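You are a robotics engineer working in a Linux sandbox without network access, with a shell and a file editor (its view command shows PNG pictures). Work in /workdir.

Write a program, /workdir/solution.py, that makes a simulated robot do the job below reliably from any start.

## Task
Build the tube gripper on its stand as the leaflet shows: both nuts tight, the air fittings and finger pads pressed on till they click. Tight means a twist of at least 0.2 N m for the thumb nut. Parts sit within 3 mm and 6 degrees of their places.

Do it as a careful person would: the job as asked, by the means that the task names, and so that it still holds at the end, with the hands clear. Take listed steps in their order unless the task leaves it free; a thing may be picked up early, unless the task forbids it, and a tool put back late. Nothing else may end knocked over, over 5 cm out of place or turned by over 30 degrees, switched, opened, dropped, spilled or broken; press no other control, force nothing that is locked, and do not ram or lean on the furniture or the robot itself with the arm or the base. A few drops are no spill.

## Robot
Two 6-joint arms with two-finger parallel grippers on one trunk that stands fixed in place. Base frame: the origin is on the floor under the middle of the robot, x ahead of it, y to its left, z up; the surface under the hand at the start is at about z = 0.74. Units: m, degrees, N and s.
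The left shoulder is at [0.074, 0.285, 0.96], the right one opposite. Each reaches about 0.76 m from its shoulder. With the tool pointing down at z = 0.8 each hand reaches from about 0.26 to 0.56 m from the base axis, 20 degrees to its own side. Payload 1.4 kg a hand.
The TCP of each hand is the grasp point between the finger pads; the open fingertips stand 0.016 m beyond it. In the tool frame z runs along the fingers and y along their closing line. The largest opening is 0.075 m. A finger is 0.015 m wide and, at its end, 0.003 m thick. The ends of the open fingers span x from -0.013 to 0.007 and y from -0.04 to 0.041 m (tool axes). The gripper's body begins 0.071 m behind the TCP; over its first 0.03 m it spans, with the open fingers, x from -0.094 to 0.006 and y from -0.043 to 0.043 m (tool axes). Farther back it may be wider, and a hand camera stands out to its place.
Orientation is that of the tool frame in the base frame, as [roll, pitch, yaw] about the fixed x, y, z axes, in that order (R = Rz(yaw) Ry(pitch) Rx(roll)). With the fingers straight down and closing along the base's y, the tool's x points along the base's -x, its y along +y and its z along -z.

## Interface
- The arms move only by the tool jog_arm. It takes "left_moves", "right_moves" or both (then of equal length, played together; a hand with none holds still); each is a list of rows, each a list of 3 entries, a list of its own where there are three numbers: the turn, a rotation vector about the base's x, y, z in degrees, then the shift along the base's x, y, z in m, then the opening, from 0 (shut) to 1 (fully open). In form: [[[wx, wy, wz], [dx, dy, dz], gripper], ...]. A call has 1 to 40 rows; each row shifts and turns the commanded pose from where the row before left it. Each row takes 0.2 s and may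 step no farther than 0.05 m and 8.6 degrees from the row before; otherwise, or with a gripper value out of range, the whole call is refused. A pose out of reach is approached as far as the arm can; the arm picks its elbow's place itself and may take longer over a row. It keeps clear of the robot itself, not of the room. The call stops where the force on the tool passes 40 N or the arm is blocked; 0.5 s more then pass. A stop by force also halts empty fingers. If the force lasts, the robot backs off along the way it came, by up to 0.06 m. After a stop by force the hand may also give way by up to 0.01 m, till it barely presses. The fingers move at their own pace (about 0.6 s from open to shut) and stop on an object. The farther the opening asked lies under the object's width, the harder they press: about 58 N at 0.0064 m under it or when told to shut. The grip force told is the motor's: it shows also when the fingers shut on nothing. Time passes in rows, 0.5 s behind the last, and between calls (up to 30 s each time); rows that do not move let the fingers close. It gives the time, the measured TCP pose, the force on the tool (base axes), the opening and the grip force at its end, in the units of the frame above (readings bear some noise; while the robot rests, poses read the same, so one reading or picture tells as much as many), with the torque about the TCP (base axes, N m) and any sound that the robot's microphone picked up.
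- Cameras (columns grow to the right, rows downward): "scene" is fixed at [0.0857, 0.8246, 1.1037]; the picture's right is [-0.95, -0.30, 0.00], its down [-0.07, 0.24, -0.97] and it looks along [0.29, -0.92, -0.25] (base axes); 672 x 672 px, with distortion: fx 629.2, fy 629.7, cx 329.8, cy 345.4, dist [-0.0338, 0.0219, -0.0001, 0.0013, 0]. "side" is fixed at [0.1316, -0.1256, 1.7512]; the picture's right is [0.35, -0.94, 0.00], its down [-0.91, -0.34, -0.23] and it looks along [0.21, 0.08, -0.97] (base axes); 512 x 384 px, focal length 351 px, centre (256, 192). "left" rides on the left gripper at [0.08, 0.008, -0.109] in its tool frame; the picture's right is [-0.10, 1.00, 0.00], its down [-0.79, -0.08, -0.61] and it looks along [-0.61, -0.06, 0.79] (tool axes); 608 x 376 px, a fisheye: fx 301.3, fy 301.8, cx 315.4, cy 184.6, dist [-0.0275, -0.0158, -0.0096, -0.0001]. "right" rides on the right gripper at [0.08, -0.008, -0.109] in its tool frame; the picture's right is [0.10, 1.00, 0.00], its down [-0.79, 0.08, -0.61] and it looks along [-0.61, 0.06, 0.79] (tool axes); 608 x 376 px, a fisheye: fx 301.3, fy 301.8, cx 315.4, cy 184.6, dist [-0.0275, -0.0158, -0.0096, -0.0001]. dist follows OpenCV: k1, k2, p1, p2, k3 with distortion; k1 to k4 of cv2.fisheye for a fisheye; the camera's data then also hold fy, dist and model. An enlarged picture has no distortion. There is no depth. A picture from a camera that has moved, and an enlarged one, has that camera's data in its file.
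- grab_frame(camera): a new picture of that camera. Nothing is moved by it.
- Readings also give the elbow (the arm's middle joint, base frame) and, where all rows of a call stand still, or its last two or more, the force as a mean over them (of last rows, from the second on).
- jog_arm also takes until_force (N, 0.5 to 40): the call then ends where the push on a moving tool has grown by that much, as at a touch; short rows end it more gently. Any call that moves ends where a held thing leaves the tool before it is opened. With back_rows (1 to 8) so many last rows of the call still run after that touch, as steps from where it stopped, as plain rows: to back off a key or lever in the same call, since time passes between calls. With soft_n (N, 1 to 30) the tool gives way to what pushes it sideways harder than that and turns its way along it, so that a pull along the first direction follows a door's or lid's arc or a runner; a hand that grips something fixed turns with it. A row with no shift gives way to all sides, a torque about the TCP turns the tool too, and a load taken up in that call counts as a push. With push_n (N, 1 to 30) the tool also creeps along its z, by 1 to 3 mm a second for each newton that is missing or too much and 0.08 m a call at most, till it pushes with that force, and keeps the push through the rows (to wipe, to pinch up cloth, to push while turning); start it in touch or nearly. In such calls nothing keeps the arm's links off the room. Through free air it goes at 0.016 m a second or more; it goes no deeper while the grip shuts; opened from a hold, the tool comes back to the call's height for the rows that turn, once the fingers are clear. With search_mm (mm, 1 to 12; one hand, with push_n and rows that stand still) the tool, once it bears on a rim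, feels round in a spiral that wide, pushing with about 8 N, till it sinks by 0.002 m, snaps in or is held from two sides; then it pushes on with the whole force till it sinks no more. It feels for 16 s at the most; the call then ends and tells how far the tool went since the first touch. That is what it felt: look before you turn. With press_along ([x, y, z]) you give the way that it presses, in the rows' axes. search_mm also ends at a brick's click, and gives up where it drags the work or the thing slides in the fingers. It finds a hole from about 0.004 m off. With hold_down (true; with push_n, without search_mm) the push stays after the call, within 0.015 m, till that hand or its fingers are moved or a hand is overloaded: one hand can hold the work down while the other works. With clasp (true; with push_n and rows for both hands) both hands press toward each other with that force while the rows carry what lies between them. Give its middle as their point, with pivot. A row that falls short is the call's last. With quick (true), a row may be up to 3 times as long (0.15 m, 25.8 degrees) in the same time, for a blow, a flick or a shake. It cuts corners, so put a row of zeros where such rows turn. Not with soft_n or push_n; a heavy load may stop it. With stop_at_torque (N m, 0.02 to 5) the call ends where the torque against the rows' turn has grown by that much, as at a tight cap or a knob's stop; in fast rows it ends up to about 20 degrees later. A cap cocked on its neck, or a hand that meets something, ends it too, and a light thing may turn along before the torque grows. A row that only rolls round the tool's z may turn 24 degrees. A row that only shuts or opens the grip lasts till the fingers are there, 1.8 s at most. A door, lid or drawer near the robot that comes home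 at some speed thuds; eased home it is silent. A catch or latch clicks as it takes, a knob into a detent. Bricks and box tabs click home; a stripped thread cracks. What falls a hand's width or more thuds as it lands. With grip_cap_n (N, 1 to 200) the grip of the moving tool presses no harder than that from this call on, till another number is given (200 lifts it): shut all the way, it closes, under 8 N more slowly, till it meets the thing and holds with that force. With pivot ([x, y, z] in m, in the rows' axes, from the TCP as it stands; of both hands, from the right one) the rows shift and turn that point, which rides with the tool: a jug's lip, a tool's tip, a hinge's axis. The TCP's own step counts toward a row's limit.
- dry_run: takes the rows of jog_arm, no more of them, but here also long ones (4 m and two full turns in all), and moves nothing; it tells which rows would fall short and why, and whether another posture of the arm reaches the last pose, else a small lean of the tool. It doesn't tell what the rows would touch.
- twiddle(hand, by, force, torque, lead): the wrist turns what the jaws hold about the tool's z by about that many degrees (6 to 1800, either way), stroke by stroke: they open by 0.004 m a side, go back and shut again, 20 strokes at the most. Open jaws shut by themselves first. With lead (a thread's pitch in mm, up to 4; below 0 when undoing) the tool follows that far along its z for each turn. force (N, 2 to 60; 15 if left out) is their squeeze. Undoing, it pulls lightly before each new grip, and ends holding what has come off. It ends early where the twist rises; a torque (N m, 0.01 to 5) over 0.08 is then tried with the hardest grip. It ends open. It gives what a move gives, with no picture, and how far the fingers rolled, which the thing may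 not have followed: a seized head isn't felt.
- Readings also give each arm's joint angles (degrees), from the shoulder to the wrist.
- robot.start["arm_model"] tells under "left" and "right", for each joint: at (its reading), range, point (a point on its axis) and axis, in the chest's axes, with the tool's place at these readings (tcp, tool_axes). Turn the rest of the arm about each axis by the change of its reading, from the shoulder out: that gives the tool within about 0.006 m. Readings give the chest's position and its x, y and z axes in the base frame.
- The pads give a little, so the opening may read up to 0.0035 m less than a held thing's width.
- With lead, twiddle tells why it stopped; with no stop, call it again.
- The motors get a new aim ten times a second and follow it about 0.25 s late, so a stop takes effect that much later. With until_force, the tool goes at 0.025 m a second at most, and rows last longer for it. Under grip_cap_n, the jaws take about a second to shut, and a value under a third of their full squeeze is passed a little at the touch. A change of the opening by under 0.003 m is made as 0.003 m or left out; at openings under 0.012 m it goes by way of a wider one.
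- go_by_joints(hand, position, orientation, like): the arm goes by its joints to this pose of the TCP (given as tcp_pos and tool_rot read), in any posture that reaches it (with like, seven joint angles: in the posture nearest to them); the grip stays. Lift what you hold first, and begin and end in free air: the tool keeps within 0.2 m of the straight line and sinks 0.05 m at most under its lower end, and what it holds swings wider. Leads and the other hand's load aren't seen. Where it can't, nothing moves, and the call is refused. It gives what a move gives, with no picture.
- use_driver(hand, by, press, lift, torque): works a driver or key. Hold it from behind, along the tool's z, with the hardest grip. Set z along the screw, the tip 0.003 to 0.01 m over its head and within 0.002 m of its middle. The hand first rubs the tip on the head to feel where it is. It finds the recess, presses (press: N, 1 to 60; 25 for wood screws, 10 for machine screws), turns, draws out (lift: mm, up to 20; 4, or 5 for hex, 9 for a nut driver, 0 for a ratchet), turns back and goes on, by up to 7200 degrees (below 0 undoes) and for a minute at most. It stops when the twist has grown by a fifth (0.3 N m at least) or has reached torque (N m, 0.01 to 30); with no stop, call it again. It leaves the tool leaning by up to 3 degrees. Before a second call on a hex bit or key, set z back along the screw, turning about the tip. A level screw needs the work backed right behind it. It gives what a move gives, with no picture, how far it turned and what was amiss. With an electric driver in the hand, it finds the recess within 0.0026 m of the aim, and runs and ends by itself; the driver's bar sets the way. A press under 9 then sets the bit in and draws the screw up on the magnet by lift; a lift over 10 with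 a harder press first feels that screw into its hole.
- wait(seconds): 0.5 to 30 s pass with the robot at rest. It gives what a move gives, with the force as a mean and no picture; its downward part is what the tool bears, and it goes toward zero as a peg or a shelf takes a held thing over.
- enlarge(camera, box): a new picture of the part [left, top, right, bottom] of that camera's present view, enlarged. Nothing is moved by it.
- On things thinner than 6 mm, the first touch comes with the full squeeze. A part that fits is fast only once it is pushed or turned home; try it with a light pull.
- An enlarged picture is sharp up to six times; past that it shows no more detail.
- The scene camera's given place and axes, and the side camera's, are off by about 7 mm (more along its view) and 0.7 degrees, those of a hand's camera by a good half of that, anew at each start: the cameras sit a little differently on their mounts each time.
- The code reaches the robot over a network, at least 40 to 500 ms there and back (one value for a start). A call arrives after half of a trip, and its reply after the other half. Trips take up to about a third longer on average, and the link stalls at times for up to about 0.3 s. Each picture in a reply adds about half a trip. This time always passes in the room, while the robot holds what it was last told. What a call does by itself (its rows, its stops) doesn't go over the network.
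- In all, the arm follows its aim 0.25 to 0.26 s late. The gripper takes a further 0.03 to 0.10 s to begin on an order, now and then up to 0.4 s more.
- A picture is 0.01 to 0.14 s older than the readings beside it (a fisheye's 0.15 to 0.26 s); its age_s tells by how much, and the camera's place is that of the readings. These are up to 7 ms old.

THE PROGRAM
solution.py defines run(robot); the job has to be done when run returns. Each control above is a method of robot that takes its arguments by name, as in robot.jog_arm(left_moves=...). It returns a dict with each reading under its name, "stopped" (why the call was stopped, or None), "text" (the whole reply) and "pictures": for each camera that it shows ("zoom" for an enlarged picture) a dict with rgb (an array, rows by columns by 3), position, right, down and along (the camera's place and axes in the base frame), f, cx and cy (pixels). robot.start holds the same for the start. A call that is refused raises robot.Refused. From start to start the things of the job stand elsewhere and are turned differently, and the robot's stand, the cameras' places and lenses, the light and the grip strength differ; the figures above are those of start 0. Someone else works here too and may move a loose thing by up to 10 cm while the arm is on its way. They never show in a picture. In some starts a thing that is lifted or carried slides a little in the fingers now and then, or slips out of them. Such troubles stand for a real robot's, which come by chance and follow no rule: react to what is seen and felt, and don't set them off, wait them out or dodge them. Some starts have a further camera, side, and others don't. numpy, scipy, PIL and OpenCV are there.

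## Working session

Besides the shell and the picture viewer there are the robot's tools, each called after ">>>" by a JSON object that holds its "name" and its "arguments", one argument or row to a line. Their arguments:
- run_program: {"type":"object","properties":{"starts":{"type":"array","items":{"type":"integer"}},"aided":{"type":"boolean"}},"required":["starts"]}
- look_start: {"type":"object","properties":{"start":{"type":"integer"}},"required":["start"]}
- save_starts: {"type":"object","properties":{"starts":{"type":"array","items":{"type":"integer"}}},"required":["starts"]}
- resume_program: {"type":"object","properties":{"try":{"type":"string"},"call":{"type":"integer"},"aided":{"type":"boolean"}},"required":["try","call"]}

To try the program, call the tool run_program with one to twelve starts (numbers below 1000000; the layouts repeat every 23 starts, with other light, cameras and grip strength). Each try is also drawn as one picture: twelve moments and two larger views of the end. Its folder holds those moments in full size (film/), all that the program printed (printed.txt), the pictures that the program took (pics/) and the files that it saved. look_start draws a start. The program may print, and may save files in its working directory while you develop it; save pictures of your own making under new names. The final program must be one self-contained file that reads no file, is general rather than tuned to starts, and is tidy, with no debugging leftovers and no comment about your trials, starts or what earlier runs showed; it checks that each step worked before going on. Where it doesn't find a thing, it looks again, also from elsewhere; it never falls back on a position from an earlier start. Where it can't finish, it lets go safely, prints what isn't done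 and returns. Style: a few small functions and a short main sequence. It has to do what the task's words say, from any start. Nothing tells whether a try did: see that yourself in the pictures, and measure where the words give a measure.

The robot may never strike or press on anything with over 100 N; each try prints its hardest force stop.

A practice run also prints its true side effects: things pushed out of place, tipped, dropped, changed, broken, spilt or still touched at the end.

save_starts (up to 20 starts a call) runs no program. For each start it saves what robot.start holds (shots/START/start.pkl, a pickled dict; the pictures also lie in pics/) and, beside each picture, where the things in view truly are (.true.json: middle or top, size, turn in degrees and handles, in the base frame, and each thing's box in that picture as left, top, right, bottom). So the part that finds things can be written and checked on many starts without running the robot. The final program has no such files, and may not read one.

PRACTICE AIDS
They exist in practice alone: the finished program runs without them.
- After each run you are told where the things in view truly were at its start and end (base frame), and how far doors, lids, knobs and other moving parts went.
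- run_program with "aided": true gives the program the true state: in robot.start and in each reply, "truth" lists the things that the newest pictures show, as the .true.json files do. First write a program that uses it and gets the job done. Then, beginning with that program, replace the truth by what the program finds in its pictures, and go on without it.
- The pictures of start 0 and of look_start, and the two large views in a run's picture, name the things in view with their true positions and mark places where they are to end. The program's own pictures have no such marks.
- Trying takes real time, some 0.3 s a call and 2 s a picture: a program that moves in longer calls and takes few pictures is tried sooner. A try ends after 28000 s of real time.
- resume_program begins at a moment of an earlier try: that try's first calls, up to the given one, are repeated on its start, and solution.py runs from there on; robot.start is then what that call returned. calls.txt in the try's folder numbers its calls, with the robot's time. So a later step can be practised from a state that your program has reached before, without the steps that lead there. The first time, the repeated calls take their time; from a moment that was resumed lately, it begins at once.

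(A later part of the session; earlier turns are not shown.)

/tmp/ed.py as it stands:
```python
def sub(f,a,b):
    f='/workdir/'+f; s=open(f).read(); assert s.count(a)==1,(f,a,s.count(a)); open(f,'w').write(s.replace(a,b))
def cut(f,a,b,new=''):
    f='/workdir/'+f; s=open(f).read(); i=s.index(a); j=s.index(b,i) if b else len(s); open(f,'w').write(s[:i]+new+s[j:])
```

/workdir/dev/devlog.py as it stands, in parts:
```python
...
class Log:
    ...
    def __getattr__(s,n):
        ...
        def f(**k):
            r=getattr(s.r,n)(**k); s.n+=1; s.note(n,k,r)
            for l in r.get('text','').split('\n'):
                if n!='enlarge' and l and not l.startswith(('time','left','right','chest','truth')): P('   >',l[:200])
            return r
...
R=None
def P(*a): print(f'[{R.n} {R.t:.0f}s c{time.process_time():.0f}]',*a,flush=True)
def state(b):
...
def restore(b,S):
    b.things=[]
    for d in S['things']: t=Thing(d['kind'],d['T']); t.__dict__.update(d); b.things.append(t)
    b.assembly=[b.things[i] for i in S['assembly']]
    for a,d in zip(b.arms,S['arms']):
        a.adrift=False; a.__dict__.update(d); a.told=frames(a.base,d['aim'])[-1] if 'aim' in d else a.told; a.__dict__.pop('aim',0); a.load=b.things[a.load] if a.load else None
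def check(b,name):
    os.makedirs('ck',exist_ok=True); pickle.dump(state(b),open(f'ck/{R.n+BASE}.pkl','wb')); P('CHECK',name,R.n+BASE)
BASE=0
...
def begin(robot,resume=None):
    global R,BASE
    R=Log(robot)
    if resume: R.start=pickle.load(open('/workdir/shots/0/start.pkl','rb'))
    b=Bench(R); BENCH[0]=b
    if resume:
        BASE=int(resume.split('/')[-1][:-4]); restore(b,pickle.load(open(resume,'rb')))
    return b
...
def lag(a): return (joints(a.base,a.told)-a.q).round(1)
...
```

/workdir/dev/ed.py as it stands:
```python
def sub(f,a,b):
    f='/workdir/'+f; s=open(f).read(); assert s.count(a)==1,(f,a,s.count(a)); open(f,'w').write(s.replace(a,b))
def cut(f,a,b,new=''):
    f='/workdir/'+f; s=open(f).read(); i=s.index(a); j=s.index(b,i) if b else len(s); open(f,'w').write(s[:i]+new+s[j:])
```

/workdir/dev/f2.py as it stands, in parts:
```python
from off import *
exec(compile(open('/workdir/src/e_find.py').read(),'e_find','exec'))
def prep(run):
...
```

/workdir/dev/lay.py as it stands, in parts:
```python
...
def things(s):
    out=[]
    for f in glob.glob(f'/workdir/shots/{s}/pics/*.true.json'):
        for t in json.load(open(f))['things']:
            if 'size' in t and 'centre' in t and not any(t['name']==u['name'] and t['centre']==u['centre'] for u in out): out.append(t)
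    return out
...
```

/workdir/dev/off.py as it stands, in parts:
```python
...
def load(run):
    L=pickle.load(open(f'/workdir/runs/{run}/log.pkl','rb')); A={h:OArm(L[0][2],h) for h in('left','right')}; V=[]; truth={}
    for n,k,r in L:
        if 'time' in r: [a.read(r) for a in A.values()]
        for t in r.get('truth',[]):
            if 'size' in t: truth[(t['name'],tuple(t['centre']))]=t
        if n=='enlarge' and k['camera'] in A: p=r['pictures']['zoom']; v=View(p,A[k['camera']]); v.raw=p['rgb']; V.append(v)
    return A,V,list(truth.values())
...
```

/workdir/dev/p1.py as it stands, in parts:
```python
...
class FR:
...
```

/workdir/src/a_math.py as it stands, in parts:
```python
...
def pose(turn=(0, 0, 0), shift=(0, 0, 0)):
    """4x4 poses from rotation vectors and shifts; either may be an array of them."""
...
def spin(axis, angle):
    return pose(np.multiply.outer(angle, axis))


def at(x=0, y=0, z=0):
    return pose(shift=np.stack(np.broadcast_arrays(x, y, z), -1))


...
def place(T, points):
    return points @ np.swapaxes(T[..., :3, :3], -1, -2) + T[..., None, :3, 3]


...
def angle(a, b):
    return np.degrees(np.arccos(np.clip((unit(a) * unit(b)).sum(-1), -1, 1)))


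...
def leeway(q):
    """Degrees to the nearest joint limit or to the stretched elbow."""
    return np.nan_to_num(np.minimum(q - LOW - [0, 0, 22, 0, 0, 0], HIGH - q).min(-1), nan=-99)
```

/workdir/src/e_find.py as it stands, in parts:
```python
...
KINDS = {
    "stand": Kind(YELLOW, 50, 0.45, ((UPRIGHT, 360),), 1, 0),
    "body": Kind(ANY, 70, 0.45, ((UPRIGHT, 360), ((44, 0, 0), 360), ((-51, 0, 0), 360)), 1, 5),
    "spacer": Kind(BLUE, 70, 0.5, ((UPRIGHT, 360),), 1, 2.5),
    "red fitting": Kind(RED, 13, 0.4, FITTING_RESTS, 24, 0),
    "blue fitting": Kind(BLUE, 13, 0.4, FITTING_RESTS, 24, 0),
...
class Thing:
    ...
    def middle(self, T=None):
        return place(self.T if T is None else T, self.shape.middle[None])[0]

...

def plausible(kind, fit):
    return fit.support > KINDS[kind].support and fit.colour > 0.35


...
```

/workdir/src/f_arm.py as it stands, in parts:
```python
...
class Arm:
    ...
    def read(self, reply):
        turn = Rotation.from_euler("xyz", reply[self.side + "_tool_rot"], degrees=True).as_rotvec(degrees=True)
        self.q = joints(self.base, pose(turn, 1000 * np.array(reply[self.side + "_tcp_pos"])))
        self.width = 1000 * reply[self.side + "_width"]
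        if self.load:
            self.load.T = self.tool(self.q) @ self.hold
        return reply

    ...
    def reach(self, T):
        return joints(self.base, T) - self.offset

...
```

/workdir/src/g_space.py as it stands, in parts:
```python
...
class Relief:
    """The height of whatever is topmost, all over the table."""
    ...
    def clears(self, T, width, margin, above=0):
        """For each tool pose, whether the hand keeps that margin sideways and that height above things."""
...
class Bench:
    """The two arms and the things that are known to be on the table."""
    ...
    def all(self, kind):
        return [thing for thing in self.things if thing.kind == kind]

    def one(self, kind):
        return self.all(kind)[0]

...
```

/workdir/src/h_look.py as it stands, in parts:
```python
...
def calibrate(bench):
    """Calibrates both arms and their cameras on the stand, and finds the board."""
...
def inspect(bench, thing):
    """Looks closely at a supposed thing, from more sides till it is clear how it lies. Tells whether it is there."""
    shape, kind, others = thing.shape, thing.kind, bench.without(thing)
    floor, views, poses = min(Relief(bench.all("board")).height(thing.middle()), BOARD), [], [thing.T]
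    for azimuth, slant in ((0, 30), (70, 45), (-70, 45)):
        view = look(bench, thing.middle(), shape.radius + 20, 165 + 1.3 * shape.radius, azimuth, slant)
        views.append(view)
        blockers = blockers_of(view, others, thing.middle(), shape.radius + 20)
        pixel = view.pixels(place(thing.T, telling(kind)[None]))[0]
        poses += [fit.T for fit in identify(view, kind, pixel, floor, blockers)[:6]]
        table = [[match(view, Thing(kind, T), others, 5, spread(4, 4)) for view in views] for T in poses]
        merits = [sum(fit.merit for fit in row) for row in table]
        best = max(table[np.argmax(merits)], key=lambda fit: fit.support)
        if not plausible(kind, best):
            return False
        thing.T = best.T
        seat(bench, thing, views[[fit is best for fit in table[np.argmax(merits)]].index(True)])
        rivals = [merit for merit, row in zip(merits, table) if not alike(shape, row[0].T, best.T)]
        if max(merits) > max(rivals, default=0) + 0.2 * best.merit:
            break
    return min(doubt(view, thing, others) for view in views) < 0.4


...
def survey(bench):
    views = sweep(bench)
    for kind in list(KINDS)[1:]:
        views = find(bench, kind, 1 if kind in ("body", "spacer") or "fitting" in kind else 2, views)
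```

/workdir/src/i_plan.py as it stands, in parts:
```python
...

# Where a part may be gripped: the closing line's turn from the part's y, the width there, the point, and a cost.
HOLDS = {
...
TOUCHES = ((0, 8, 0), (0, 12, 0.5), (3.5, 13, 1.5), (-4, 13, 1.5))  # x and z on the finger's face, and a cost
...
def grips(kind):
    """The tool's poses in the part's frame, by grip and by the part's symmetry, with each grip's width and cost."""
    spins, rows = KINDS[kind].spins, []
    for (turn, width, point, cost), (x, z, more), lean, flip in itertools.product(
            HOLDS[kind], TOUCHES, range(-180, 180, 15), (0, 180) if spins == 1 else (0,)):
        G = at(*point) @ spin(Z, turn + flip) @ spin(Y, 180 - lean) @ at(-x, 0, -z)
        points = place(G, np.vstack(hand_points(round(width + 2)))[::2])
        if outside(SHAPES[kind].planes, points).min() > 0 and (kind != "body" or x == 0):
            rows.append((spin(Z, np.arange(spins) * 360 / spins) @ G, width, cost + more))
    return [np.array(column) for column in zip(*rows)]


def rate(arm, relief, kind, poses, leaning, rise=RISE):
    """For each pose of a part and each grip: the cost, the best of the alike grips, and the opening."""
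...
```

View /tmp/m.png

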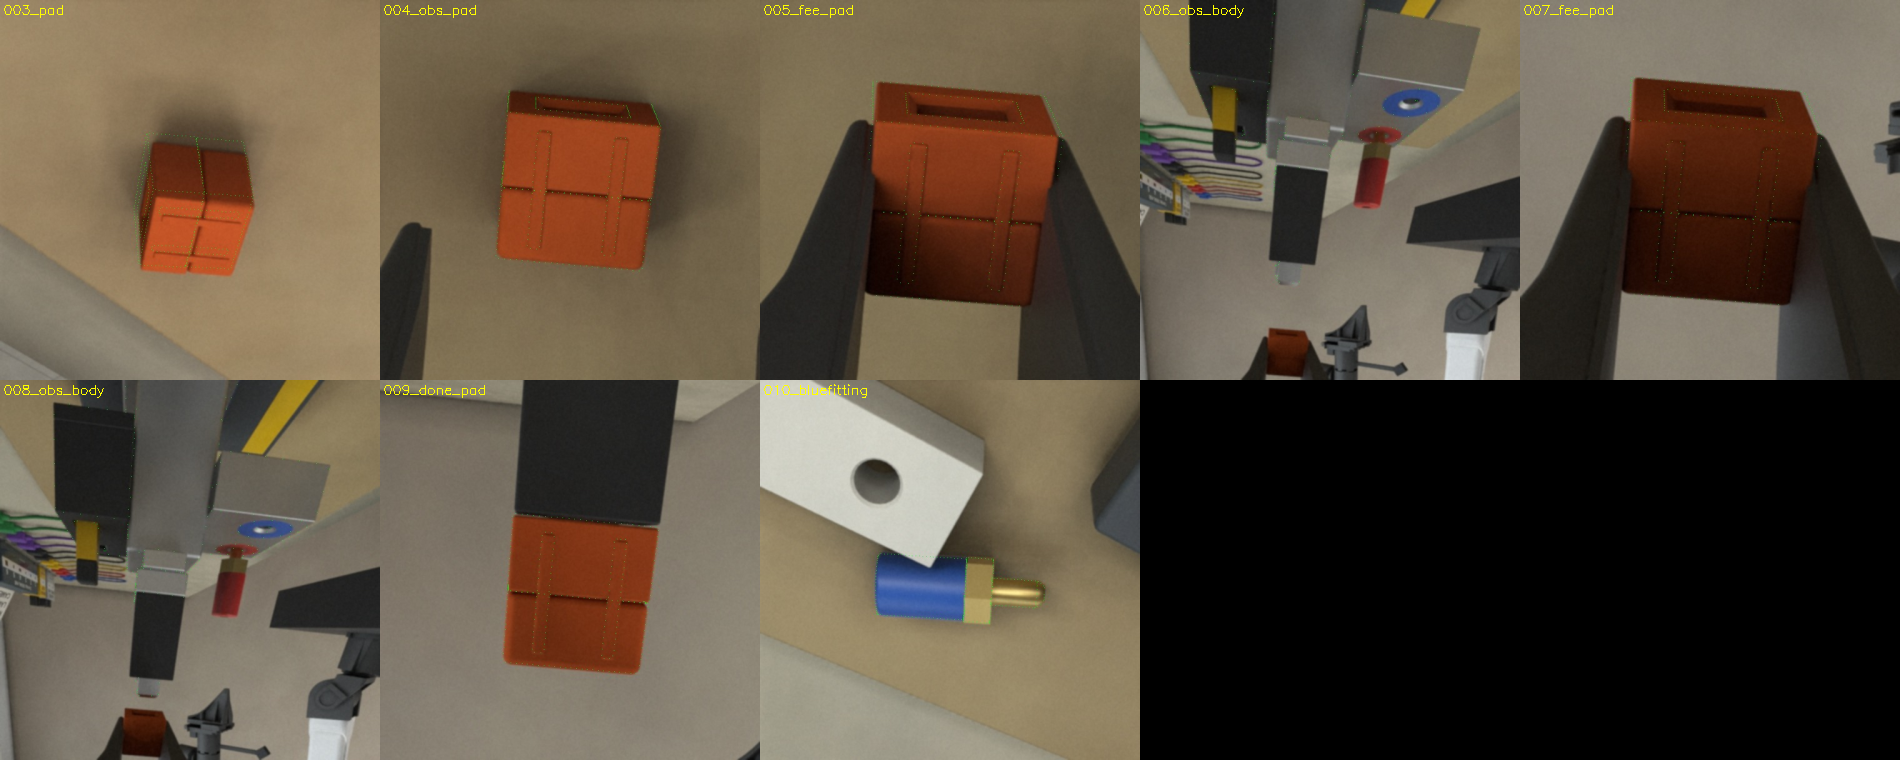

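```bash
cd /workdir
python - <<'E'
exec(open('/workdir/dev/ed.py').read())
cut('src/i_plan.py','# Where a part may','TOUCHES','''# Where a part may be gripped: the part's axis along which the fingers close, the width there, the point, and a cost.
FITTING_HOLDS = (("y", 13.3, (0, 0, 29), 0), ("y", 13.3, (0, 0, 35), 2), ("y", 15, (0, 0, 12), 5), ("z", 37.7, (0, 0, 18.8), 7))
HOLDS = {
    "dowel": (("y", 8, (0, 0, 25), 0), ("y", 8, (0, 0, 20), 0.5), ("y", 8, (0, 0, 7), 3), ("z", 32, (0, 0, 16), 5)),
    "spacer": [("y", 44, (x, 0, 6), abs(x) / 20) for x in (0, -25, 25, -50, 50)],
    "body": (("x", 42, (0, 0, 100), 0), ("x", 42, (0, 0, 87), 0.3), ("y", 29.6, (0, 0, 59), 1.5)),
    "nut": (("y", 25.5, (0, 0, 10.5), 0), ("z", 16, (0, 0, 8), 5)),
    "sensor": (("y", 8, (0, 0, 37), 0), ("x", 10, (0, 0, 37), 0), ("z", 44, (0, 0, 22), 6)),
    "red fitting": FITTING_HOLDS,
    "blue fitting": FITTING_HOLDS,
    "finger": (("y", 20, (0, 0, 24), 0), ("x", 16, (0, 0, 24), 0), ("z", 34, (0, 0, 17), 4)),
    "pad": (("y", 20, (0, 0, 11), 0), ("x", 16, (0, 0, 11), 0), ("z", 20, (0, 0, 10), 3)),
}
CLOSINGS = {"x": (0, 0, 90), "y": (0, 0, 0), "z": (90, 0, 0)}
''')
cut('src/i_plan.py','    for (turn, width','        points = ','''    for (axis, width, point, cost), (x, z, more), lean, flip in itertools.product(
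            HOLDS[kind], TOUCHES, range(-180, 180, 15), (0, 180)):
        if (flip and spins > 1 and axis != "z") or (lean and spins > 2 and axis == "z"):
            continue
        G = at(*point) @ pose(CLOSINGS[axis]) @ spin(Z, flip) @ spin(Y, 180 - lean) @ at(-x, 0, -z)
''')
E
cat > dev/s7.py <<'E'
exec(open('/workdir/dev/p1.py').read().split("if __name__")[0])
sys.path.insert(0,'/workdir/dev'); from lay import things
b=Bench(FR())
ST=[('dowel',at(-36,10.8,-12),40),('dowel',at(36,10.8,-12),40),('spacer',at(),55),('body',at(z=12),45),('nut',at(-62,0,18.8),35),('nut',at(62,0,18.8),35),('sensor',at(-16,31.2,42),45),('sensor',at(16,31.2,42),45),('red fitting',at(-16,-40,48),35),('blue fitting',at(16,-40,48),35),('finger',at(-18,0,88),62),('finger',at(18,0,88),62),('pad',at(-18,0,122),30),('pad',at(18,0,122),30)]
def arcs(rel,seat_):
    A=np.arange(0,720,4.); best=(0,0,0)
    for arm,lean in itertools.product(b.arms,range(-70,71,10)):
        T=seat_@spin(Z,A)@at(0,0,10.5)@spin(Y,180-lean)@at(0,0,-8)
        ok=(leeway(arm.reach(T))>3)&(leeway(arm.reach(at(z=25)@T))>2)
        ok[ok]=rel.clears(T[ok],34,4)
        runs=[len(list(g)) for k,g in itertools.groupby(ok) if k]
        if runs and 4*max(runs)/(1+(lean/50)**2)>best[0]: best=(4*max(runs)/(1+(lean/50)**2),4*max(runs),lean)
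    return best[1:]
def table(T):
    th=[Thing('stand',T),b.things[0]]; out=[]
    for k,rel_,rise in ST:
        rel=Relief(th,750); g=T@rel_; G=grips(k)[0]; best=None
        for arm in b.arms:
            c,v,_=rate(arm,rel,k,g[None],15,rise); i=c[0].argmin()
            if np.isfinite(c[0,i]) and (best is None or c[0,i]<best[0]): best=(c[0,i],angle((g@G[i,v[0,i]])[:3,2],-Z))
        out.append(k[:2]+(' --' if best is None else '%3d'%best[1])+(' %3d/%3d'%arcs(rel,g) if k=='nut' else ''))
        th.append(Thing(k,g))
    return ' '.join(out)
if __name__=='__main__':
  for s in range(20):
    t=[t for t in things(s) if t['name']=='gripper stand'][0]; T=at(t['centre'][0]*1000,t['centre'][1]*1000,781)@spin(Z,t['yaw'])@at(0,10.2,0)
    print('%2d'%s,'%4d %4d %4d'%(T[0,3],T[1,3],t['yaw']),table(T))
E
python dev/s7.py
```

```text
 0  426    0  -89 do  0 do  0 sp 15 bo 15 nu  0  64/-20 nu  0  60/-20 se 15 se 15 re  0 bl  0 fi 15 fi 15 pa 15 pa 15
 1  573  278 -180 do 15 do  0 sp 15 bo -- nu --   0/  0 nu 15 148/ 60 se -- se 45 re 15 bl  0 fi 30 fi 30 pa 30 pa 15
 2  345  272    3 do  0 do  0 sp  0 bo  0 nu 15  24/-10 nu  0 136/-20 se  0 se  0 re  0 bl  0 fi  0 fi  0 pa  0 pa  0
 3  525  112    9 do  0 do 15 sp 15 bo 15 nu  0 120/ 50 nu --   0/  0 se  0 se 15 re 15 bl 15 fi 15 fi 30 pa 15 pa 30
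 4  554   17 -178 do 30 do 15 sp 15 bo 30 nu --   0/  0 nu  0 112/ 50 se 45 se 30 re 30 bl 15 fi 45 fi 30 pa 45 pa 30
 5  565  205  -91 do 15 do 15 sp  0 bo 30 nu  0  44/ 10 nu 15  68/ 60 se 60 se 60 re  0 bl 15 fi 30 fi 30 pa 30 pa 30
 6  587  123  161 do 30 do 15 sp 15 bo 59 nu --   0/  0 nu 15 124/ 50 se 59 se 45 re 30 bl 15 fi 45 fi 30 pa 45 pa 30
 7  357   51  166 do  0 do  0 sp  0 bo  0 nu  0  92/  0 nu  0  80/-10 se  0 se  0 re  0 bl  0 fi 15 fi 15 pa 15 pa 15
 8  487  102  -92 do  0 do  0 sp  0 bo 15 nu  0  68/-10 nu 15  48/  0 se 15 se 15 re  0 bl  0 fi 15 fi 15 pa 15 pa 15
 9  536  205  164 do 15 do  0 sp 15 bo 74 nu --   0/  0 nu 15 124/ 50 se 15 se  0 re 15 bl 15 fi 30 fi 15 pa 30 pa 15
10  478  196  -92 do  0 do  0 sp  0 bo 15 nu  0  80/-10 nu  0  88/  0 se 15 se 15 re 15 bl 15 fi 15 fi 15 pa 15 pa 15
11  517  139  -91 do  0 do 15 sp  0 bo 15 nu  0  64/-10 nu 15  48/ 10 se 15 se 60 re  0 bl 15 fi 15 fi 15 pa 15 pa 15
12  443  181  -87 do  0 do  0 sp  0 bo 15 nu  0  88/-20 nu  0 112/-10 se  0 se  0 re  0 bl  0 fi 15 fi 15 pa  0 pa 15
13  507   21  -90 do 15 do 15 sp 15 bo 30 nu  0  44/  0 nu 15  88/ 50 se 30 se 30 re 15 bl 15 fi 30 fi 30 pa 15 pa 30
14  472   67  -89 do  0 do  0 sp 15 bo 15 nu  0  60/-10 nu 15  48/ 10 se 15 se 15 re  0 bl  0 fi 15 fi 15 pa 15 pa 15
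15  599   73  -98 do 30 do 30 sp 60 bo 45 nu 45  64/ 60 nu 45  84/ 60 se 60 se 60 re 15 bl 30 fi 45 fi 45 pa 45 pa 45
16  432  114  -93 do  0 do  0 sp  0 bo 15 nu  0  80/-20 nu  0  96/  0 se  0 se 15 re  0 bl  0 fi 15 fi 15 pa 15 pa 15
17  463  229  -92 do  0 do  0 sp  0 bo 15 nu  0  88/-10 nu  0 100/-10 se  0 se 15 re 15 bl 15 fi 15 fi  0 pa 15 pa  0
18  566    7  -12 do 30 do 45 sp 30 bo 45 nu 15 124/ 50 nu --   0/  0 se 45 se 60 re 30 bl 30 fi 45 fi 45 pa 30 pa 45
19  535  105  -89 do 15 do 15 sp 15 bo 30 nu  0  52/  0 nu 15  76/ 50 se 30 se 60 re 15 bl 15 fi 30 fi 30 pa 30 pa 30
```

```bash
cd /workdir && python - <<'E'
exec(open('/workdir/dev/ed.py').read())
sub('dev/devlog.py',"def P(*a): print(f'[{R.n} {R.t:.0f}s c{time.process_time():.0f}]',*a,flush=True)","LOGF=open('log.txt','w')\ndef P(*a): print(f'[{R.n+BASE} {R.t:.0f}s c{time.process_time():.0f}]',*a,flush=True,file=LOGF)")
sub('dev/devlog.py',"if n!='enlarge' and l","if n not in('enlarge','grab_frame') and l")
sub('dev/devlog.py',"('time','left','right','chest','truth')","('time','left','right','chest','truth','stops so')")
sub('src/h_look.py','''        if not plausible(kind, best):
            return False''','''        if not plausible(kind, best, 0.1):
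            return False''')
sub('src/e_find.py','''def plausible(kind, fit):
    return fit.support > KINDS[kind].support and''','''def plausible(kind, fit, stricter=0):
    return fit.support > KINDS[kind].support + stricter and''')
E
cat > dev/m7.py <<'E'
def run(robot):
    b=begin(robot)
    try:
        calibrate(b); check(b,'calibrated'); survey(b); check(b,'surveyed')
    except Trouble as e: P('TROUBLE',e); print('TROUBLE',e); check(b,'trouble')
E
./build.sh dev/devlog.py dev/m7.py
cat > dev/cmp.py <<'E'
exec(open('/workdir/dev/p1.py').read().split("if __name__")[0])
sys.path.insert(0,'/workdir/dev'); from lay import things; import glob,re
NAME={'gripper stand':'stand','dowel pin':'dowel','spacer plate':'spacer','gripper body':'body','thumb nut':'nut','jaw sensor':'sensor','red air fitting':'red fitting','blue air fitting':'blue fitting','gripper finger':'finger','finger pad':'pad'}
def truth(s): return [(NAME[t['name']],np.array(t['centre'])*1000,t['tilt'],t['yaw']) for t in things(s%23) if t['name'] in NAME]
def lastck(run): return max(glob.glob(f'/workdir/runs/{run}/ck/*.pkl'),key=lambda f:int(f.split('/')[-1][:-4]))
def compare(b,s):
    tr=truth(s); st=[t for t in tr if t[0]=='stand'][0]; S=b.one('stand').T
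    M=at(*st[1][:2],781)@spin(Z,st[3])@at(0,10.2,0)@inv(S); out=[]
    for k,c,tilt,yaw in tr:
        d=[(norm(place(M,t.middle()[None])[0]-c),t) for t in b.all(k)]
        if not d: out.append(f'MISSING {k} {c}'); continue
        e,t=min(d,key=lambda x:x[0]); tl=angle(t.T[:3,2],Z)
        if k in('dowel','finger','spacer'): tl=min(tl,180-tl); tilt=min(tilt,180-tilt)
        if e>8 or abs(tl-tilt)>8: out.append(f'{k} {c} off {e:.0f} tilt {tl:.0f}/{tilt}')
    return out
if __name__=='__main__':
  for d in sorted(glob.glob(f'/workdir/runs/{sys.argv[1]}_*'),key=lambda d:int(d.split('start')[1])):
    run=d.split('/')[-1]; s=int(run.split('start')[1]); f=lastck(run); b=restore(Bench(FR()),pickle.load(open(f,'rb'))); txt=open(d+'/log.txt').read()
    print(s,txt.strip().split('\n')[-1][:40],'refuted',re.findall(r'inspect (\w+)[ a-z]* False',txt),compare(b,s) if b.all('stand') else '')
E
```

```text
(no output)
```

>>> {"name": "run_program", "arguments": {
  "starts": [1,3,4,6,9,14,17,18]
}}

```text
start 1: the program ran to its end; ended at 39 s after 31 calls; force stops 0; side effects: none; picture: runs/028_start1/film.png
truly, at the start (base frame, m): gripper stand middle [0.574, 0.289, 0.782], turned -180.0 degrees; spacer plate middle [0.434, 0.502, 0.757], turned -67.0 degrees; gripper body middle [0.623, 0.47, 0.81], turned -67.0 degrees; dowel pin middle [0.385, -0.043, 0.766], turned -36.0 degrees; jaw sensor middle [0.53, 0.065, 0.772], turned -90.0 degrees; gripper finger middle [0.345, -0.034, 0.767], turned -160.0 degrees; dowel pin middle [0.329, 0.016, 0.756], turned -82.0 degrees; jaw sensor middle [0.53, 0.02, 0.772], turned -90.0 degrees; gripper finger middle [0.417, 0.151, 0.767], turned -89.0 degrees; thumb nut middle [0.414, 0.078, 0.758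], turned 26.0 degrees; red air fitting middle [0.477, -0.117, 0.747], turned -103.0 degrees; finger pad middle [0.373, 0.041, 0.758], turned 160.0 degrees; thumb nut middle [0.347, 0.206, 0.758], turned -16.0 degrees; blue air fitting middle [0.569, 0.046, 0.757], turned -36.0 degrees; finger pad middle [0.672, 0.157, 0.75], turned 31.0 degrees; brown mailer left front ear middle [0.368, -0.355, 0.741], turned to -0.0 degrees (shut 90.0, open 0.0)
truly, at the end (base frame, m): gripper stand middle [0.574, 0.289, 0.782], turned -180.0 degrees; spacer plate middle [0.434, 0.502, 0.757], turned -67.0 degrees; gripper body middle [0.623, 0.47, 0.81], turned -67.0 degrees; dowel pin middle [0.385, -0.043, 0.766], turned -36.0 degrees; jaw sensor middle [0.53, 0.065, 0.772], turned -90.0 degrees; gripper finger middle [0.345, -0.034, 0.767], turned -160.0 degrees; dowel pin middle [0.329, 0.016, 0.756], turned -82.0 degrees; jaw sensor middle [0.53, 0.02, 0.772], turned -90.0 degrees; gripper finger middle [0.417, 0.151, 0.767], turned -89.0 degrees; thumb nut middle [0.414, 0.078, 0.758], turned 26.0 degrees; red air fitting middle [0.477, -0.117, 0.747], turned -103.0 degrees; finger pad middle [0.373, 0.041, 0.758], turned 160.0 degrees; thumb nut middle [0.347, 0.206, 0.758], turned -16.0 degrees; blue air fitting middle [0.569, 0.046, 0.757], turned -36.0 degrees; finger pad middle [0.672, 0.157, 0.75], turned 31.0 degrees; beige kit board middle [0.495, 0.2, 0.752], turned -90.0 degrees
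truly, parts that move: brown mailer left front ear turns from 90 (shut) to 0 (open) degrees: -0 at the start, -0 to -0 on the way, -0 at the end; brown mailer front wall turns from 90 (shut) to 0 (open) degrees: 0 at the start, 0 to 0 on the way, 0 at the end
TROUBLE no camera gets a view

start 3: the program ran to its end; ended at 331 s after 244 calls; force stops 0; side effects: none; picture: runs/028_start3/film.png
truly, at the start (base frame, m): gripper stand middle [0.527, 0.102, 0.782], turned 9.0 degrees; spacer plate middle [0.367, 0.383, 0.761], turned -164.0 degrees; gripper body middle [0.554, 0.311, 0.81], turned -29.0 degrees; dowel pin middle [0.599, -0.091, 0.766], turned 128.0 degrees; jaw sensor middle [0.48, -0.025, 0.772], turned -92.0 degrees; gripper finger middle [0.425, -0.12, 0.767], turned 93.0 degrees; dowel pin middle [0.315, 0.066, 0.766], turned 107.0 degrees; jaw sensor middle [0.478, -0.07, 0.772], turned -92.0 degrees; gripper finger middle [0.353, -0.148, 0.767], turned -33.0 degrees; thumb nut middle [0.613, -0.053, 0.752], turned 48.0 degrees; red air fitting middle [0.275, 0.044, 0.75], turned 138.0 degrees; finger pad middle [0.309, 0.122, 0.758], turned -146.0 degrees; thumb nut middle [0.275, -0.032, 0.753], turned -134.0 degrees; blue air fitting middle [0.439, -0.176, 0.757], turned 37.0 degrees; finger pad middle [0.575, -0.1, 0.758], turned 59.0 degrees; beige kit board middle [0.45, 0.111, 0.752], turned -92.0 degrees
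truly, at the end (base frame, m): gripper stand middle [0.527, 0.102, 0.782], turned 9.0 degrees; spacer plate middle [0.367, 0.383, 0.761], turned -164.0 degrees; gripper body middle [0.554, 0.311, 0.81], turned -29.0 degrees; dowel pin middle [0.599, -0.091, 0.766], turned 128.0 degrees; jaw sensor middle [0.48, -0.025, 0.772], turned -92.0 degrees; gripper finger middle [0.425, -0.12, 0.767], turned 93.0 degrees; dowel pin middle [0.315, 0.066, 0.766], turned 107.0 degrees; jaw sensor middle [0.478, -0.07, 0.772], turned -92.0 degrees; gripper finger middle [0.353, -0.148, 0.767], turned -33.0 degrees; thumb nut middle [0.613, -0.053, 0.752], turned 48.0 degrees; red air fitting middle [0.275, 0.044, 0.75], turned 138.0 degrees; finger pad middle [0.309, 0.122, 0.758], turned -146.0 degrees; thumb nut middle [0.275, -0.032, 0.753], turned -134.0 degrees; blue air fitting middle [0.439, -0.176, 0.757], turned 37.0 degrees; finger pad middle [0.575, -0.1, 0.758], turned 59.0 degrees; beige kit board middle [0.45, 0.111, 0.752], turned -92.0 degrees
truly, parts that move: brown mailer left front ear turns from 90 (shut) to 0 (open) degrees: -0 at the start, -0 to -0 on the way, -0 at the end

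start 4: the program ran to its end; ended at 266 s after 183 calls; force stops 0; side effects: none; picture: runs/028_start4/film.png
truly, at the start (base frame, m): gripper stand middle [0.554, 0.028, 0.781], turned -178.0 degrees; spacer plate middle [0.391, 0.329, 0.758], turned -102.0 degrees; gripper body middle [0.608, 0.243, 0.81], turned 24.0 degrees; dowel pin middle [0.274, -0.026, 0.756], turned -58.0 degrees; jaw sensor middle [0.495, -0.103, 0.772], turned -90.0 degrees; gripper finger middle [0.514, -0.295, 0.748], turned -72.0 degrees; dowel pin middle [0.393, -0.064, 0.766], turned -153.0 degrees; jaw sensor middle [0.495, -0.148, 0.772], turned -90.0 degrees; gripper finger middle [0.43, -0.026, 0.767], turned -168.0 degrees; thumb nut middle [0.289, -0.081, 0.75], turned -129.0 degrees; red air fitting middle [0.423, -0.093, 0.757], turned 149.0 degrees; finger pad middle [0.283, -0.16, 0.75], turned -170.0 degrees; thumb nut middle [0.358, -0.199, 0.758], turned 29.0 degrees; blue air fitting middle [0.596, -0.167, 0.757], turned 132.0 degrees; finger pad middle [0.371, 0.114, 0.758], turned -107.0 degrees; sample label middle [0.536, -0.385, 0.815], turned -90.0 degrees
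truly, at the end (base frame, m): gripper stand middle [0.554, 0.028, 0.781], turned -178.0 degrees; spacer plate middle [0.391, 0.329, 0.758], turned -102.0 degrees; gripper body middle [0.608, 0.243, 0.81], turned 24.0 degrees; dowel pin middle [0.274, -0.026, 0.756], turned -58.0 degrees; jaw sensor middle [0.495, -0.103, 0.772], turned -90.0 degrees; gripper finger middle [0.514, -0.295, 0.748], turned -72.0 degrees; dowel pin middle [0.393, -0.064, 0.766], turned -153.0 degrees; jaw sensor middle [0.495, -0.148, 0.772], turned -90.0 degrees; gripper finger middle [0.43, -0.026, 0.767], turned -168.0 degrees; thumb nut middle [0.289, -0.081, 0.75], turned -129.0 degrees; red air fitting middle [0.423, -0.093, 0.757], turned 149.0 degrees; finger pad middle [0.283, -0.16, 0.75], turned -170.0 degrees; thumb nut middle [0.358, -0.199, 0.758], turned 29.0 degrees; blue air fitting middle [0.596, -0.167, 0.757], turned 132.0 degrees; finger pad middle [0.371, 0.114, 0.758], turned -107.0 degrees; beige kit board middle [0.46, 0.032, 0.752], turned -90.0 degrees
truly, parts that move: brown mailer left front ear turns from 90 (shut) to 0 (open) degrees: -0 at the start, -0 to -0 on the way, -0 at the end

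start 6: the program ran to its end; ended at 29 s after 28 calls; force stops 0; side effects: none; picture: runs/028_start6/film.png
truly, at the start (base frame, m): gripper stand middle [0.591, 0.133, 0.78], turned 161.0 degrees; spacer plate middle [0.324, 0.328, 0.756], turned -175.0 degrees; gripper body middle [0.545, 0.38, 0.81], turned -166.0 degrees; dowel pin middle [0.341, 0.075, 0.766], turned -99.0 degrees; jaw sensor middle [0.485, -0.019, 0.772], turned -87.0 degrees; gripper finger middle [0.397, -0.218, 0.748], turned -32.0 degrees; dowel pin middle [0.448, 0.093, 0.766], turned -177.0 degrees; jaw sensor middle [0.487, -0.064, 0.772], turned -87.0 degrees; gripper finger middle [0.265, 0.026, 0.748], turned -19.0 degrees; thumb nut middle [0.42, -0.026, 0.758], turned -137.0 degrees; red air fitting middle [0.262, 0.075, 0.747], turned 64.0 degrees; finger pad middle [0.315, 0.168, 0.758], turned 167.0 degrees; thumb nut middle [0.432, 0.154, 0.758], turned 127.0 degrees; blue air fitting middle [0.511, -0.099, 0.757], turned -128.0 degrees; finger pad middle [0.597, -0.062, 0.758], turned 72.0 degrees; brown mailer left front ear middle [0.318, -0.455, 0.741], turned to -0.0 degrees (shut 90.0, open 0.0)
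truly, at the end (base frame, m): gripper stand middle [0.591, 0.133, 0.78], turned 161.0 degrees; spacer plate middle [0.324, 0.328, 0.756], turned -175.0 degrees; gripper body middle [0.545, 0.38, 0.81], turned -166.0 degrees; dowel pin middle [0.341, 0.075, 0.766], turned -99.0 degrees; jaw sensor middle [0.485, -0.019, 0.772], turned -87.0 degrees; gripper finger middle [0.397, -0.218, 0.748], turned -32.0 degrees; dowel pin middle [0.448, 0.093, 0.766], turned -177.0 degrees; jaw sensor middle [0.487, -0.064, 0.772], turned -87.0 degrees; gripper finger middle [0.265, 0.026, 0.748], turned -19.0 degrees; thumb nut middle [0.42, -0.026, 0.758], turned -137.0 degrees; red air fitting middle [0.262, 0.075, 0.747], turned 64.0 degrees; finger pad middle [0.315, 0.168, 0.758], turned 167.0 degrees; thumb nut middle [0.432, 0.154, 0.758], turned 127.0 degrees; blue air fitting middle [0.511, -0.099, 0.757], turned -128.0 degrees; finger pad middle [0.597, -0.062, 0.758], turned 72.0 degrees; beige kit board middle [0.444, 0.114, 0.752], turned -87.0 degrees
truly, parts that move: brown mailer left front ear turns from 90 (shut) to 0 (open) degrees: -0 at the start, -0 to -0 on the way, -0 at the end
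TROUBLE the stand is not to be seen

start 9: the program ran to its end; ended at 294 s after 227 calls; force stops 0; side effects: none; picture: runs/028_start9/film.png
truly, at the start (base frame, m): gripper stand middle [0.539, 0.215, 0.781], turned 164.0 degrees; spacer plate middle [0.304, 0.392, 0.756], turned 60.0 degrees; gripper body middle [0.56, 0.41, 0.81], turned -34.0 degrees; dowel pin middle [0.524, 0.042, 0.766], turned 73.0 degrees; jaw sensor middle [0.442, 0.014, 0.772], turned -93.0 degrees; gripper finger middle [0.283, 0.024, 0.767], turned 139.0 degrees; dowel pin middle [0.518, 0.079, 0.766], turned -87.0 degrees; jaw sensor middle [0.439, -0.031, 0.772], turned -93.0 degrees; gripper finger middle [0.224, 0.206, 0.75], turned -103.0 degrees; thumb nut middle [0.432, -0.138, 0.758], turned 179.0 degrees; red air fitting middle [0.273, -0.117, 0.757], turned 16.0 degrees; finger pad middle [0.304, 0.238, 0.758], turned 36.0 degrees; thumb nut middle [0.459, -0.093, 0.758], turned 30.0 degrees; blue air fitting middle [0.254, 0.072, 0.757], turned -27.0 degrees; finger pad middle [0.337, -0.112, 0.758], turned 68.0 degrees; beige kit board middle [0.414, 0.15, 0.752], turned -93.0 degrees
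truly, at the end (base frame, m): gripper stand middle [0.539, 0.215, 0.781], turned 164.0 degrees; spacer plate middle [0.304, 0.392, 0.756], turned 60.0 degrees; gripper body middle [0.56, 0.41, 0.81], turned -34.0 degrees; dowel pin middle [0.524, 0.042, 0.766], turned 73.0 degrees; jaw sensor middle [0.442, 0.014, 0.772], turned -93.0 degrees; gripper finger middle [0.283, 0.024, 0.767], turned 139.0 degrees; dowel pin middle [0.518, 0.079, 0.766], turned -87.0 degrees; jaw sensor middle [0.439, -0.031, 0.772], turned -93.0 degrees; gripper finger middle [0.224, 0.206, 0.75], turned -103.0 degrees; thumb nut middle [0.432, -0.138, 0.758], turned 179.0 degrees; red air fitting middle [0.273, -0.117, 0.757], turned 16.0 degrees; finger pad middle [0.304, 0.238, 0.758], turned 36.0 degrees; thumb nut middle [0.459, -0.093, 0.758], turned 30.0 degrees; blue air fitting middle [0.254, 0.072, 0.757], turned -27.0 degrees; finger pad middle [0.337, -0.112, 0.758], turned 68.0 degrees; brown mailer left inner wall middle [0.365, -0.331, 0.741], turned to 0.0 degrees (shut 90.0, open 0.0)
truly, parts that move: brown mailer left front ear turns from 90 (shut) to 0 (open) degrees: -0 at the start, -0 to -0 on the way, -0 at the end; brown mailer left outer wall turns from 90 (shut) to 0 (open) degrees: 0 at the start, 0 to 0 on the way, 0 at the end; brown mailer left inner wall turns from 90 (shut) to 0 (open) degrees: 0 at the start, 0 to 0 on the way, 0 at the end
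TROUBLE no spacer is to be seen

start 14: the program ran to its end; ended at 265 s after 162 calls; force stops 0; side effects: none; picture: runs/028_start14/film.png
truly, at the start (base frame, m): gripper stand middle [0.462, 0.067, 0.782], turned -89.0 degrees; spacer plate middle [0.36, 0.35, 0.759], turned 47.0 degrees; gripper body middle [0.652, 0.199, 0.798], turned -96.0 degrees; dowel pin middle [0.378, 0.177, 0.766], turned -16.0 degrees; jaw sensor middle [0.474, -0.068, 0.772], turned -89.0 degrees; gripper finger middle [0.361, 0.115, 0.767], turned 111.0 degrees; dowel pin middle [0.419, -0.099, 0.766], turned 162.0 degrees; jaw sensor middle [0.475, -0.113, 0.772], turned -89.0 degrees; gripper finger middle [0.574, -0.064, 0.767], turned 94.0 degrees; thumb nut middle [0.36, 0.036, 0.758], turned 84.0 degrees; red air fitting middle [0.61, -0.092, 0.751], turned -74.0 degrees; finger pad middle [0.291, 0.047, 0.758], turned -145.0 degrees; thumb nut middle [0.266, -0.152, 0.753], turned 89.0 degrees; blue air fitting middle [0.586, -0.197, 0.757], turned -92.0 degrees; finger pad middle [0.588, 0.068, 0.758], turned -123.0 degrees; brown mailer left front ear middle [0.318, -0.505, 0.741], turned to -0.0 degrees (shut 90.0, open 0.0)
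truly, at the end (base frame, m): gripper stand middle [0.462, 0.067, 0.782], turned -89.0 degrees; spacer plate middle [0.36, 0.35, 0.759], turned 47.0 degrees; gripper body middle [0.652, 0.199, 0.798], turned -96.0 degrees; dowel pin middle [0.378, 0.177, 0.766], turned -16.0 degrees; jaw sensor middle [0.474, -0.068, 0.772], turned -89.0 degrees; gripper finger middle [0.361, 0.115, 0.767], turned 111.0 degrees; dowel pin middle [0.419, -0.099, 0.766], turned 162.0 degrees; jaw sensor middle [0.475, -0.113, 0.772], turned -89.0 degrees; gripper finger middle [0.574, -0.064, 0.767], turned 94.0 degrees; thumb nut middle [0.36, 0.036, 0.758], turned 84.0 degrees; red air fitting middle [0.61, -0.092, 0.751], turned -74.0 degrees; finger pad middle [0.291, 0.047, 0.758], turned -145.0 degrees; thumb nut middle [0.266, -0.152, 0.753], turned 89.0 degrees; blue air fitting middle [0.586, -0.197, 0.757], turned -92.0 degrees; finger pad middle [0.588, 0.068, 0.758], turned -123.0 degrees; beige kit board middle [0.437, 0.066, 0.752], turned -89.0 degrees
truly, parts that move: brown mailer left front ear turns from 90 (shut) to 0 (open) degrees: -0 at the start, -0 to -0 on the way, -0 at the end; brown mailer left inner wall turns from 90 (shut) to 0 (open) degrees: 0 at the start, 0 to 0 on the way, 0 at the end

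start 17: the program ran to its end; ended at 188 s after 140 calls; force stops 0; side effects: none; picture: runs/028_start17/film.png
truly, at the start (base frame, m): gripper stand middle [0.453, 0.23, 0.782], turned -92.0 degrees; spacer plate middle [0.367, 0.409, 0.763], turned 24.0 degrees; gripper body middle [0.666, 0.362, 0.793], turned 101.0 degrees; dowel pin middle [0.595, 0.01, 0.744], turned -62.0 degrees; jaw sensor middle [0.458, 0.094, 0.772], turned -92.0 degrees; gripper finger middle [0.494, 0.04, 0.767], turned -108.0 degrees; dowel pin middle [0.351, 0.087, 0.766], turned 53.0 degrees; jaw sensor middle [0.456, 0.049, 0.772], turned -92.0 degrees; gripper finger middle [0.366, -0.058, 0.767], turned 105.0 degrees; thumb nut middle [0.318, 0.016, 0.758], turned 30.0 degrees; red air fitting middle [0.333, 0.169, 0.757], turned -59.0 degrees; finger pad middle [0.583, 0.2, 0.758], turned 166.0 degrees; thumb nut middle [0.27, 0.087, 0.758], turned 5.0 degrees; blue air fitting middle [0.406, 0.053, 0.757], turned 36.0 degrees; finger pad middle [0.322, 0.133, 0.758], turned 108.0 degrees; beige kit board middle [0.428, 0.231, 0.752], turned -92.0 degrees
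truly, at the end (base frame, m): gripper stand middle [0.453, 0.23, 0.782], turned -92.0 degrees; spacer plate middle [0.367, 0.409, 0.763], turned 24.0 degrees; gripper body middle [0.666, 0.362, 0.793], turned 101.0 degrees; dowel pin middle [0.595, 0.01, 0.744], turned -62.0 degrees; jaw sensor middle [0.458, 0.094, 0.772], turned -92.0 degrees; gripper finger middle [0.494, 0.04, 0.767], turned -108.0 degrees; dowel pin middle [0.351, 0.087, 0.766], turned 53.0 degrees; jaw sensor middle [0.456, 0.049, 0.772], turned -92.0 degrees; gripper finger middle [0.366, -0.058, 0.767], turned 105.0 degrees; thumb nut middle [0.318, 0.016, 0.758], turned 30.0 degrees; red air fitting middle [0.333, 0.169, 0.757], turned -59.0 degrees; finger pad middle [0.583, 0.2, 0.758], turned 166.0 degrees; thumb nut middle [0.27, 0.087, 0.758], turned 5.0 degrees; blue air fitting middle [0.406, 0.053, 0.757], turned 36.0 degrees; finger pad middle [0.293, 0.127, 0.758], turned 110.0 degrees; beige kit board middle [0.428, 0.231, 0.752], turned -92.0 degrees
truly, parts that move: brown mailer front wall turns from 90 (shut) to 0 (open) degrees: 0 at the start, 0 to 0 on the way, 0 at the end; brown mailer left front ear turns from 90 (shut) to 0 (open) degrees: -0 at the start, -0 to -0 on the way, -0 at the end

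start 18: the program ran to its end; ended at 268 s after 156 calls; force stops 0; side effects: none; picture: runs/028_start18/film.png
truly, at the start (base frame, m): gripper stand middle [0.564, -0.002, 0.781], turned -12.0 degrees; spacer plate middle [0.342, 0.31, 0.76], turned 10.0 degrees; gripper body middle [0.581, 0.236, 0.81], turned -44.0 degrees; dowel pin middle [0.26, 0.074, 0.744], turned 88.0 degrees; jaw sensor middle [0.471, -0.099, 0.772], turned -90.0 degrees; gripper finger middle [0.377, -0.315, 0.757], turned -76.0 degrees; dowel pin middle [0.311, -0.143, 0.766], turned 58.0 degrees; jaw sensor middle [0.47, -0.144, 0.772], turned -90.0 degrees; gripper finger middle [0.334, 0.176, 0.767], turned 139.0 degrees; thumb nut middle [0.334, 0.02, 0.758], turned 27.0 degrees; red air fitting middle [0.587, 0.129, 0.757], turned 95.0 degrees; finger pad middle [0.566, -0.241, 0.758], turned 61.0 degrees; thumb nut middle [0.286, -0.081, 0.758], turned -129.0 degrees; blue air fitting middle [0.343, -0.035, 0.757], turned 92.0 degrees; finger pad middle [0.329, 0.12, 0.758], turned 67.0 degrees; beige kit board middle [0.436, 0.036, 0.752], turned -90.0 degrees
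truly, at the end (base frame, m): gripper stand middle [0.564, -0.002, 0.781], turned -12.0 degrees; spacer plate middle [0.342, 0.31, 0.76], turned 10.0 degrees; gripper body middle [0.581, 0.236, 0.81], turned -44.0 degrees; dowel pin middle [0.26, 0.074, 0.744], turned 88.0 degrees; jaw sensor middle [0.471, -0.099, 0.772], turned -90.0 degrees; gripper finger middle [0.377, -0.315, 0.757], turned -76.0 degrees; dowel pin middle [0.311, -0.143, 0.766], turned 58.0 degrees; jaw sensor middle [0.47, -0.144, 0.772], turned -90.0 degrees; gripper finger middle [0.334, 0.176, 0.767], turned 139.0 degrees; thumb nut middle [0.334, 0.02, 0.758], turned 27.0 degrees; red air fitting middle [0.587, 0.129, 0.757], turned 95.0 degrees; finger pad middle [0.566, -0.241, 0.758], turned 61.0 degrees; thumb nut middle [0.286, -0.081, 0.758], turned -129.0 degrees; blue air fitting middle [0.343, -0.035, 0.757], turned 92.0 degrees; finger pad middle [0.329, 0.12, 0.758], turned 67.0 degrees; beige kit board middle [0.436, 0.036, 0.752], turned -90.0 degrees
truly, parts that move: brown mailer left front ear turns from 90 (shut) to 0 (open) degrees: -0 at the start, -0 to -0 on the way, -0 at the end
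```

```bash
cd /workdir; python dev/cmp.py 028
```

```text
1 [31 38s c3] CHECK trouble 31 refuted [] 
3 [244 331s c43] CHECK surveyed 244 refuted ['spacer', 'spacer', 'dowel'] []
4 [183 266s c37] CHECK surveyed 183 refuted ['spacer', 'nut', 'nut'] ['finger [ 514. -295.  748.] off 9 tilt 89/90', 'dowel [393. -64. 766.] off 131 tilt 1/0', 'pad [ 283. -160.  750.] off 11 tilt 178/0']
6 [28 29s c3] CHECK trouble 28 refuted [] 
9 [227 294s c31] CHECK trouble 227 refuted ['spacer', 'spacer', 'spacer', 'spacer'] ['MISSING spacer [304. 392. 756.]', 'MISSING dowel [524.  42. 766.]', 'MISSING sensor [442.  14. 772.]', 'MISSING finger [283.  24. 767.]', 'MISSING dowel [518.  79. 766.]', 'MISSING sensor [439. -31. 772.]', 'MISSING finger [224. 206. 750.]', 'MISSING nut [ 432. -138.  758.]', 'MISSING red fitting [ 273. -117.  757.]', 'MISSING pad [304. 238. 758.]', 'MISSING nut [459. -93. 758.]', 'MISSING blue fitting [254.  72. 757.]', 'MISSING pad [ 337. -112.  758.]']
14 [162 265s c38] CHECK surveyed 162 refuted ['dowel', 'dowel', 'dowel', 'dowel', 'dowel'] []
17 [140 187s c39] CHECK surveyed 140 refuted [] ['dowel [595.  10. 744.] off 190 tilt 82/90', 'blue fitting [406.  53. 757.] off 339 tilt 87/91']
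18 [156 268s c38] CHECK surveyed 156 refuted ['dowel', 'dowel'] ['dowel [260.  74. 744.] off 221 tilt 0/90', 'finger [ 377. -315.  757.] off 496 tilt 2/0']
```

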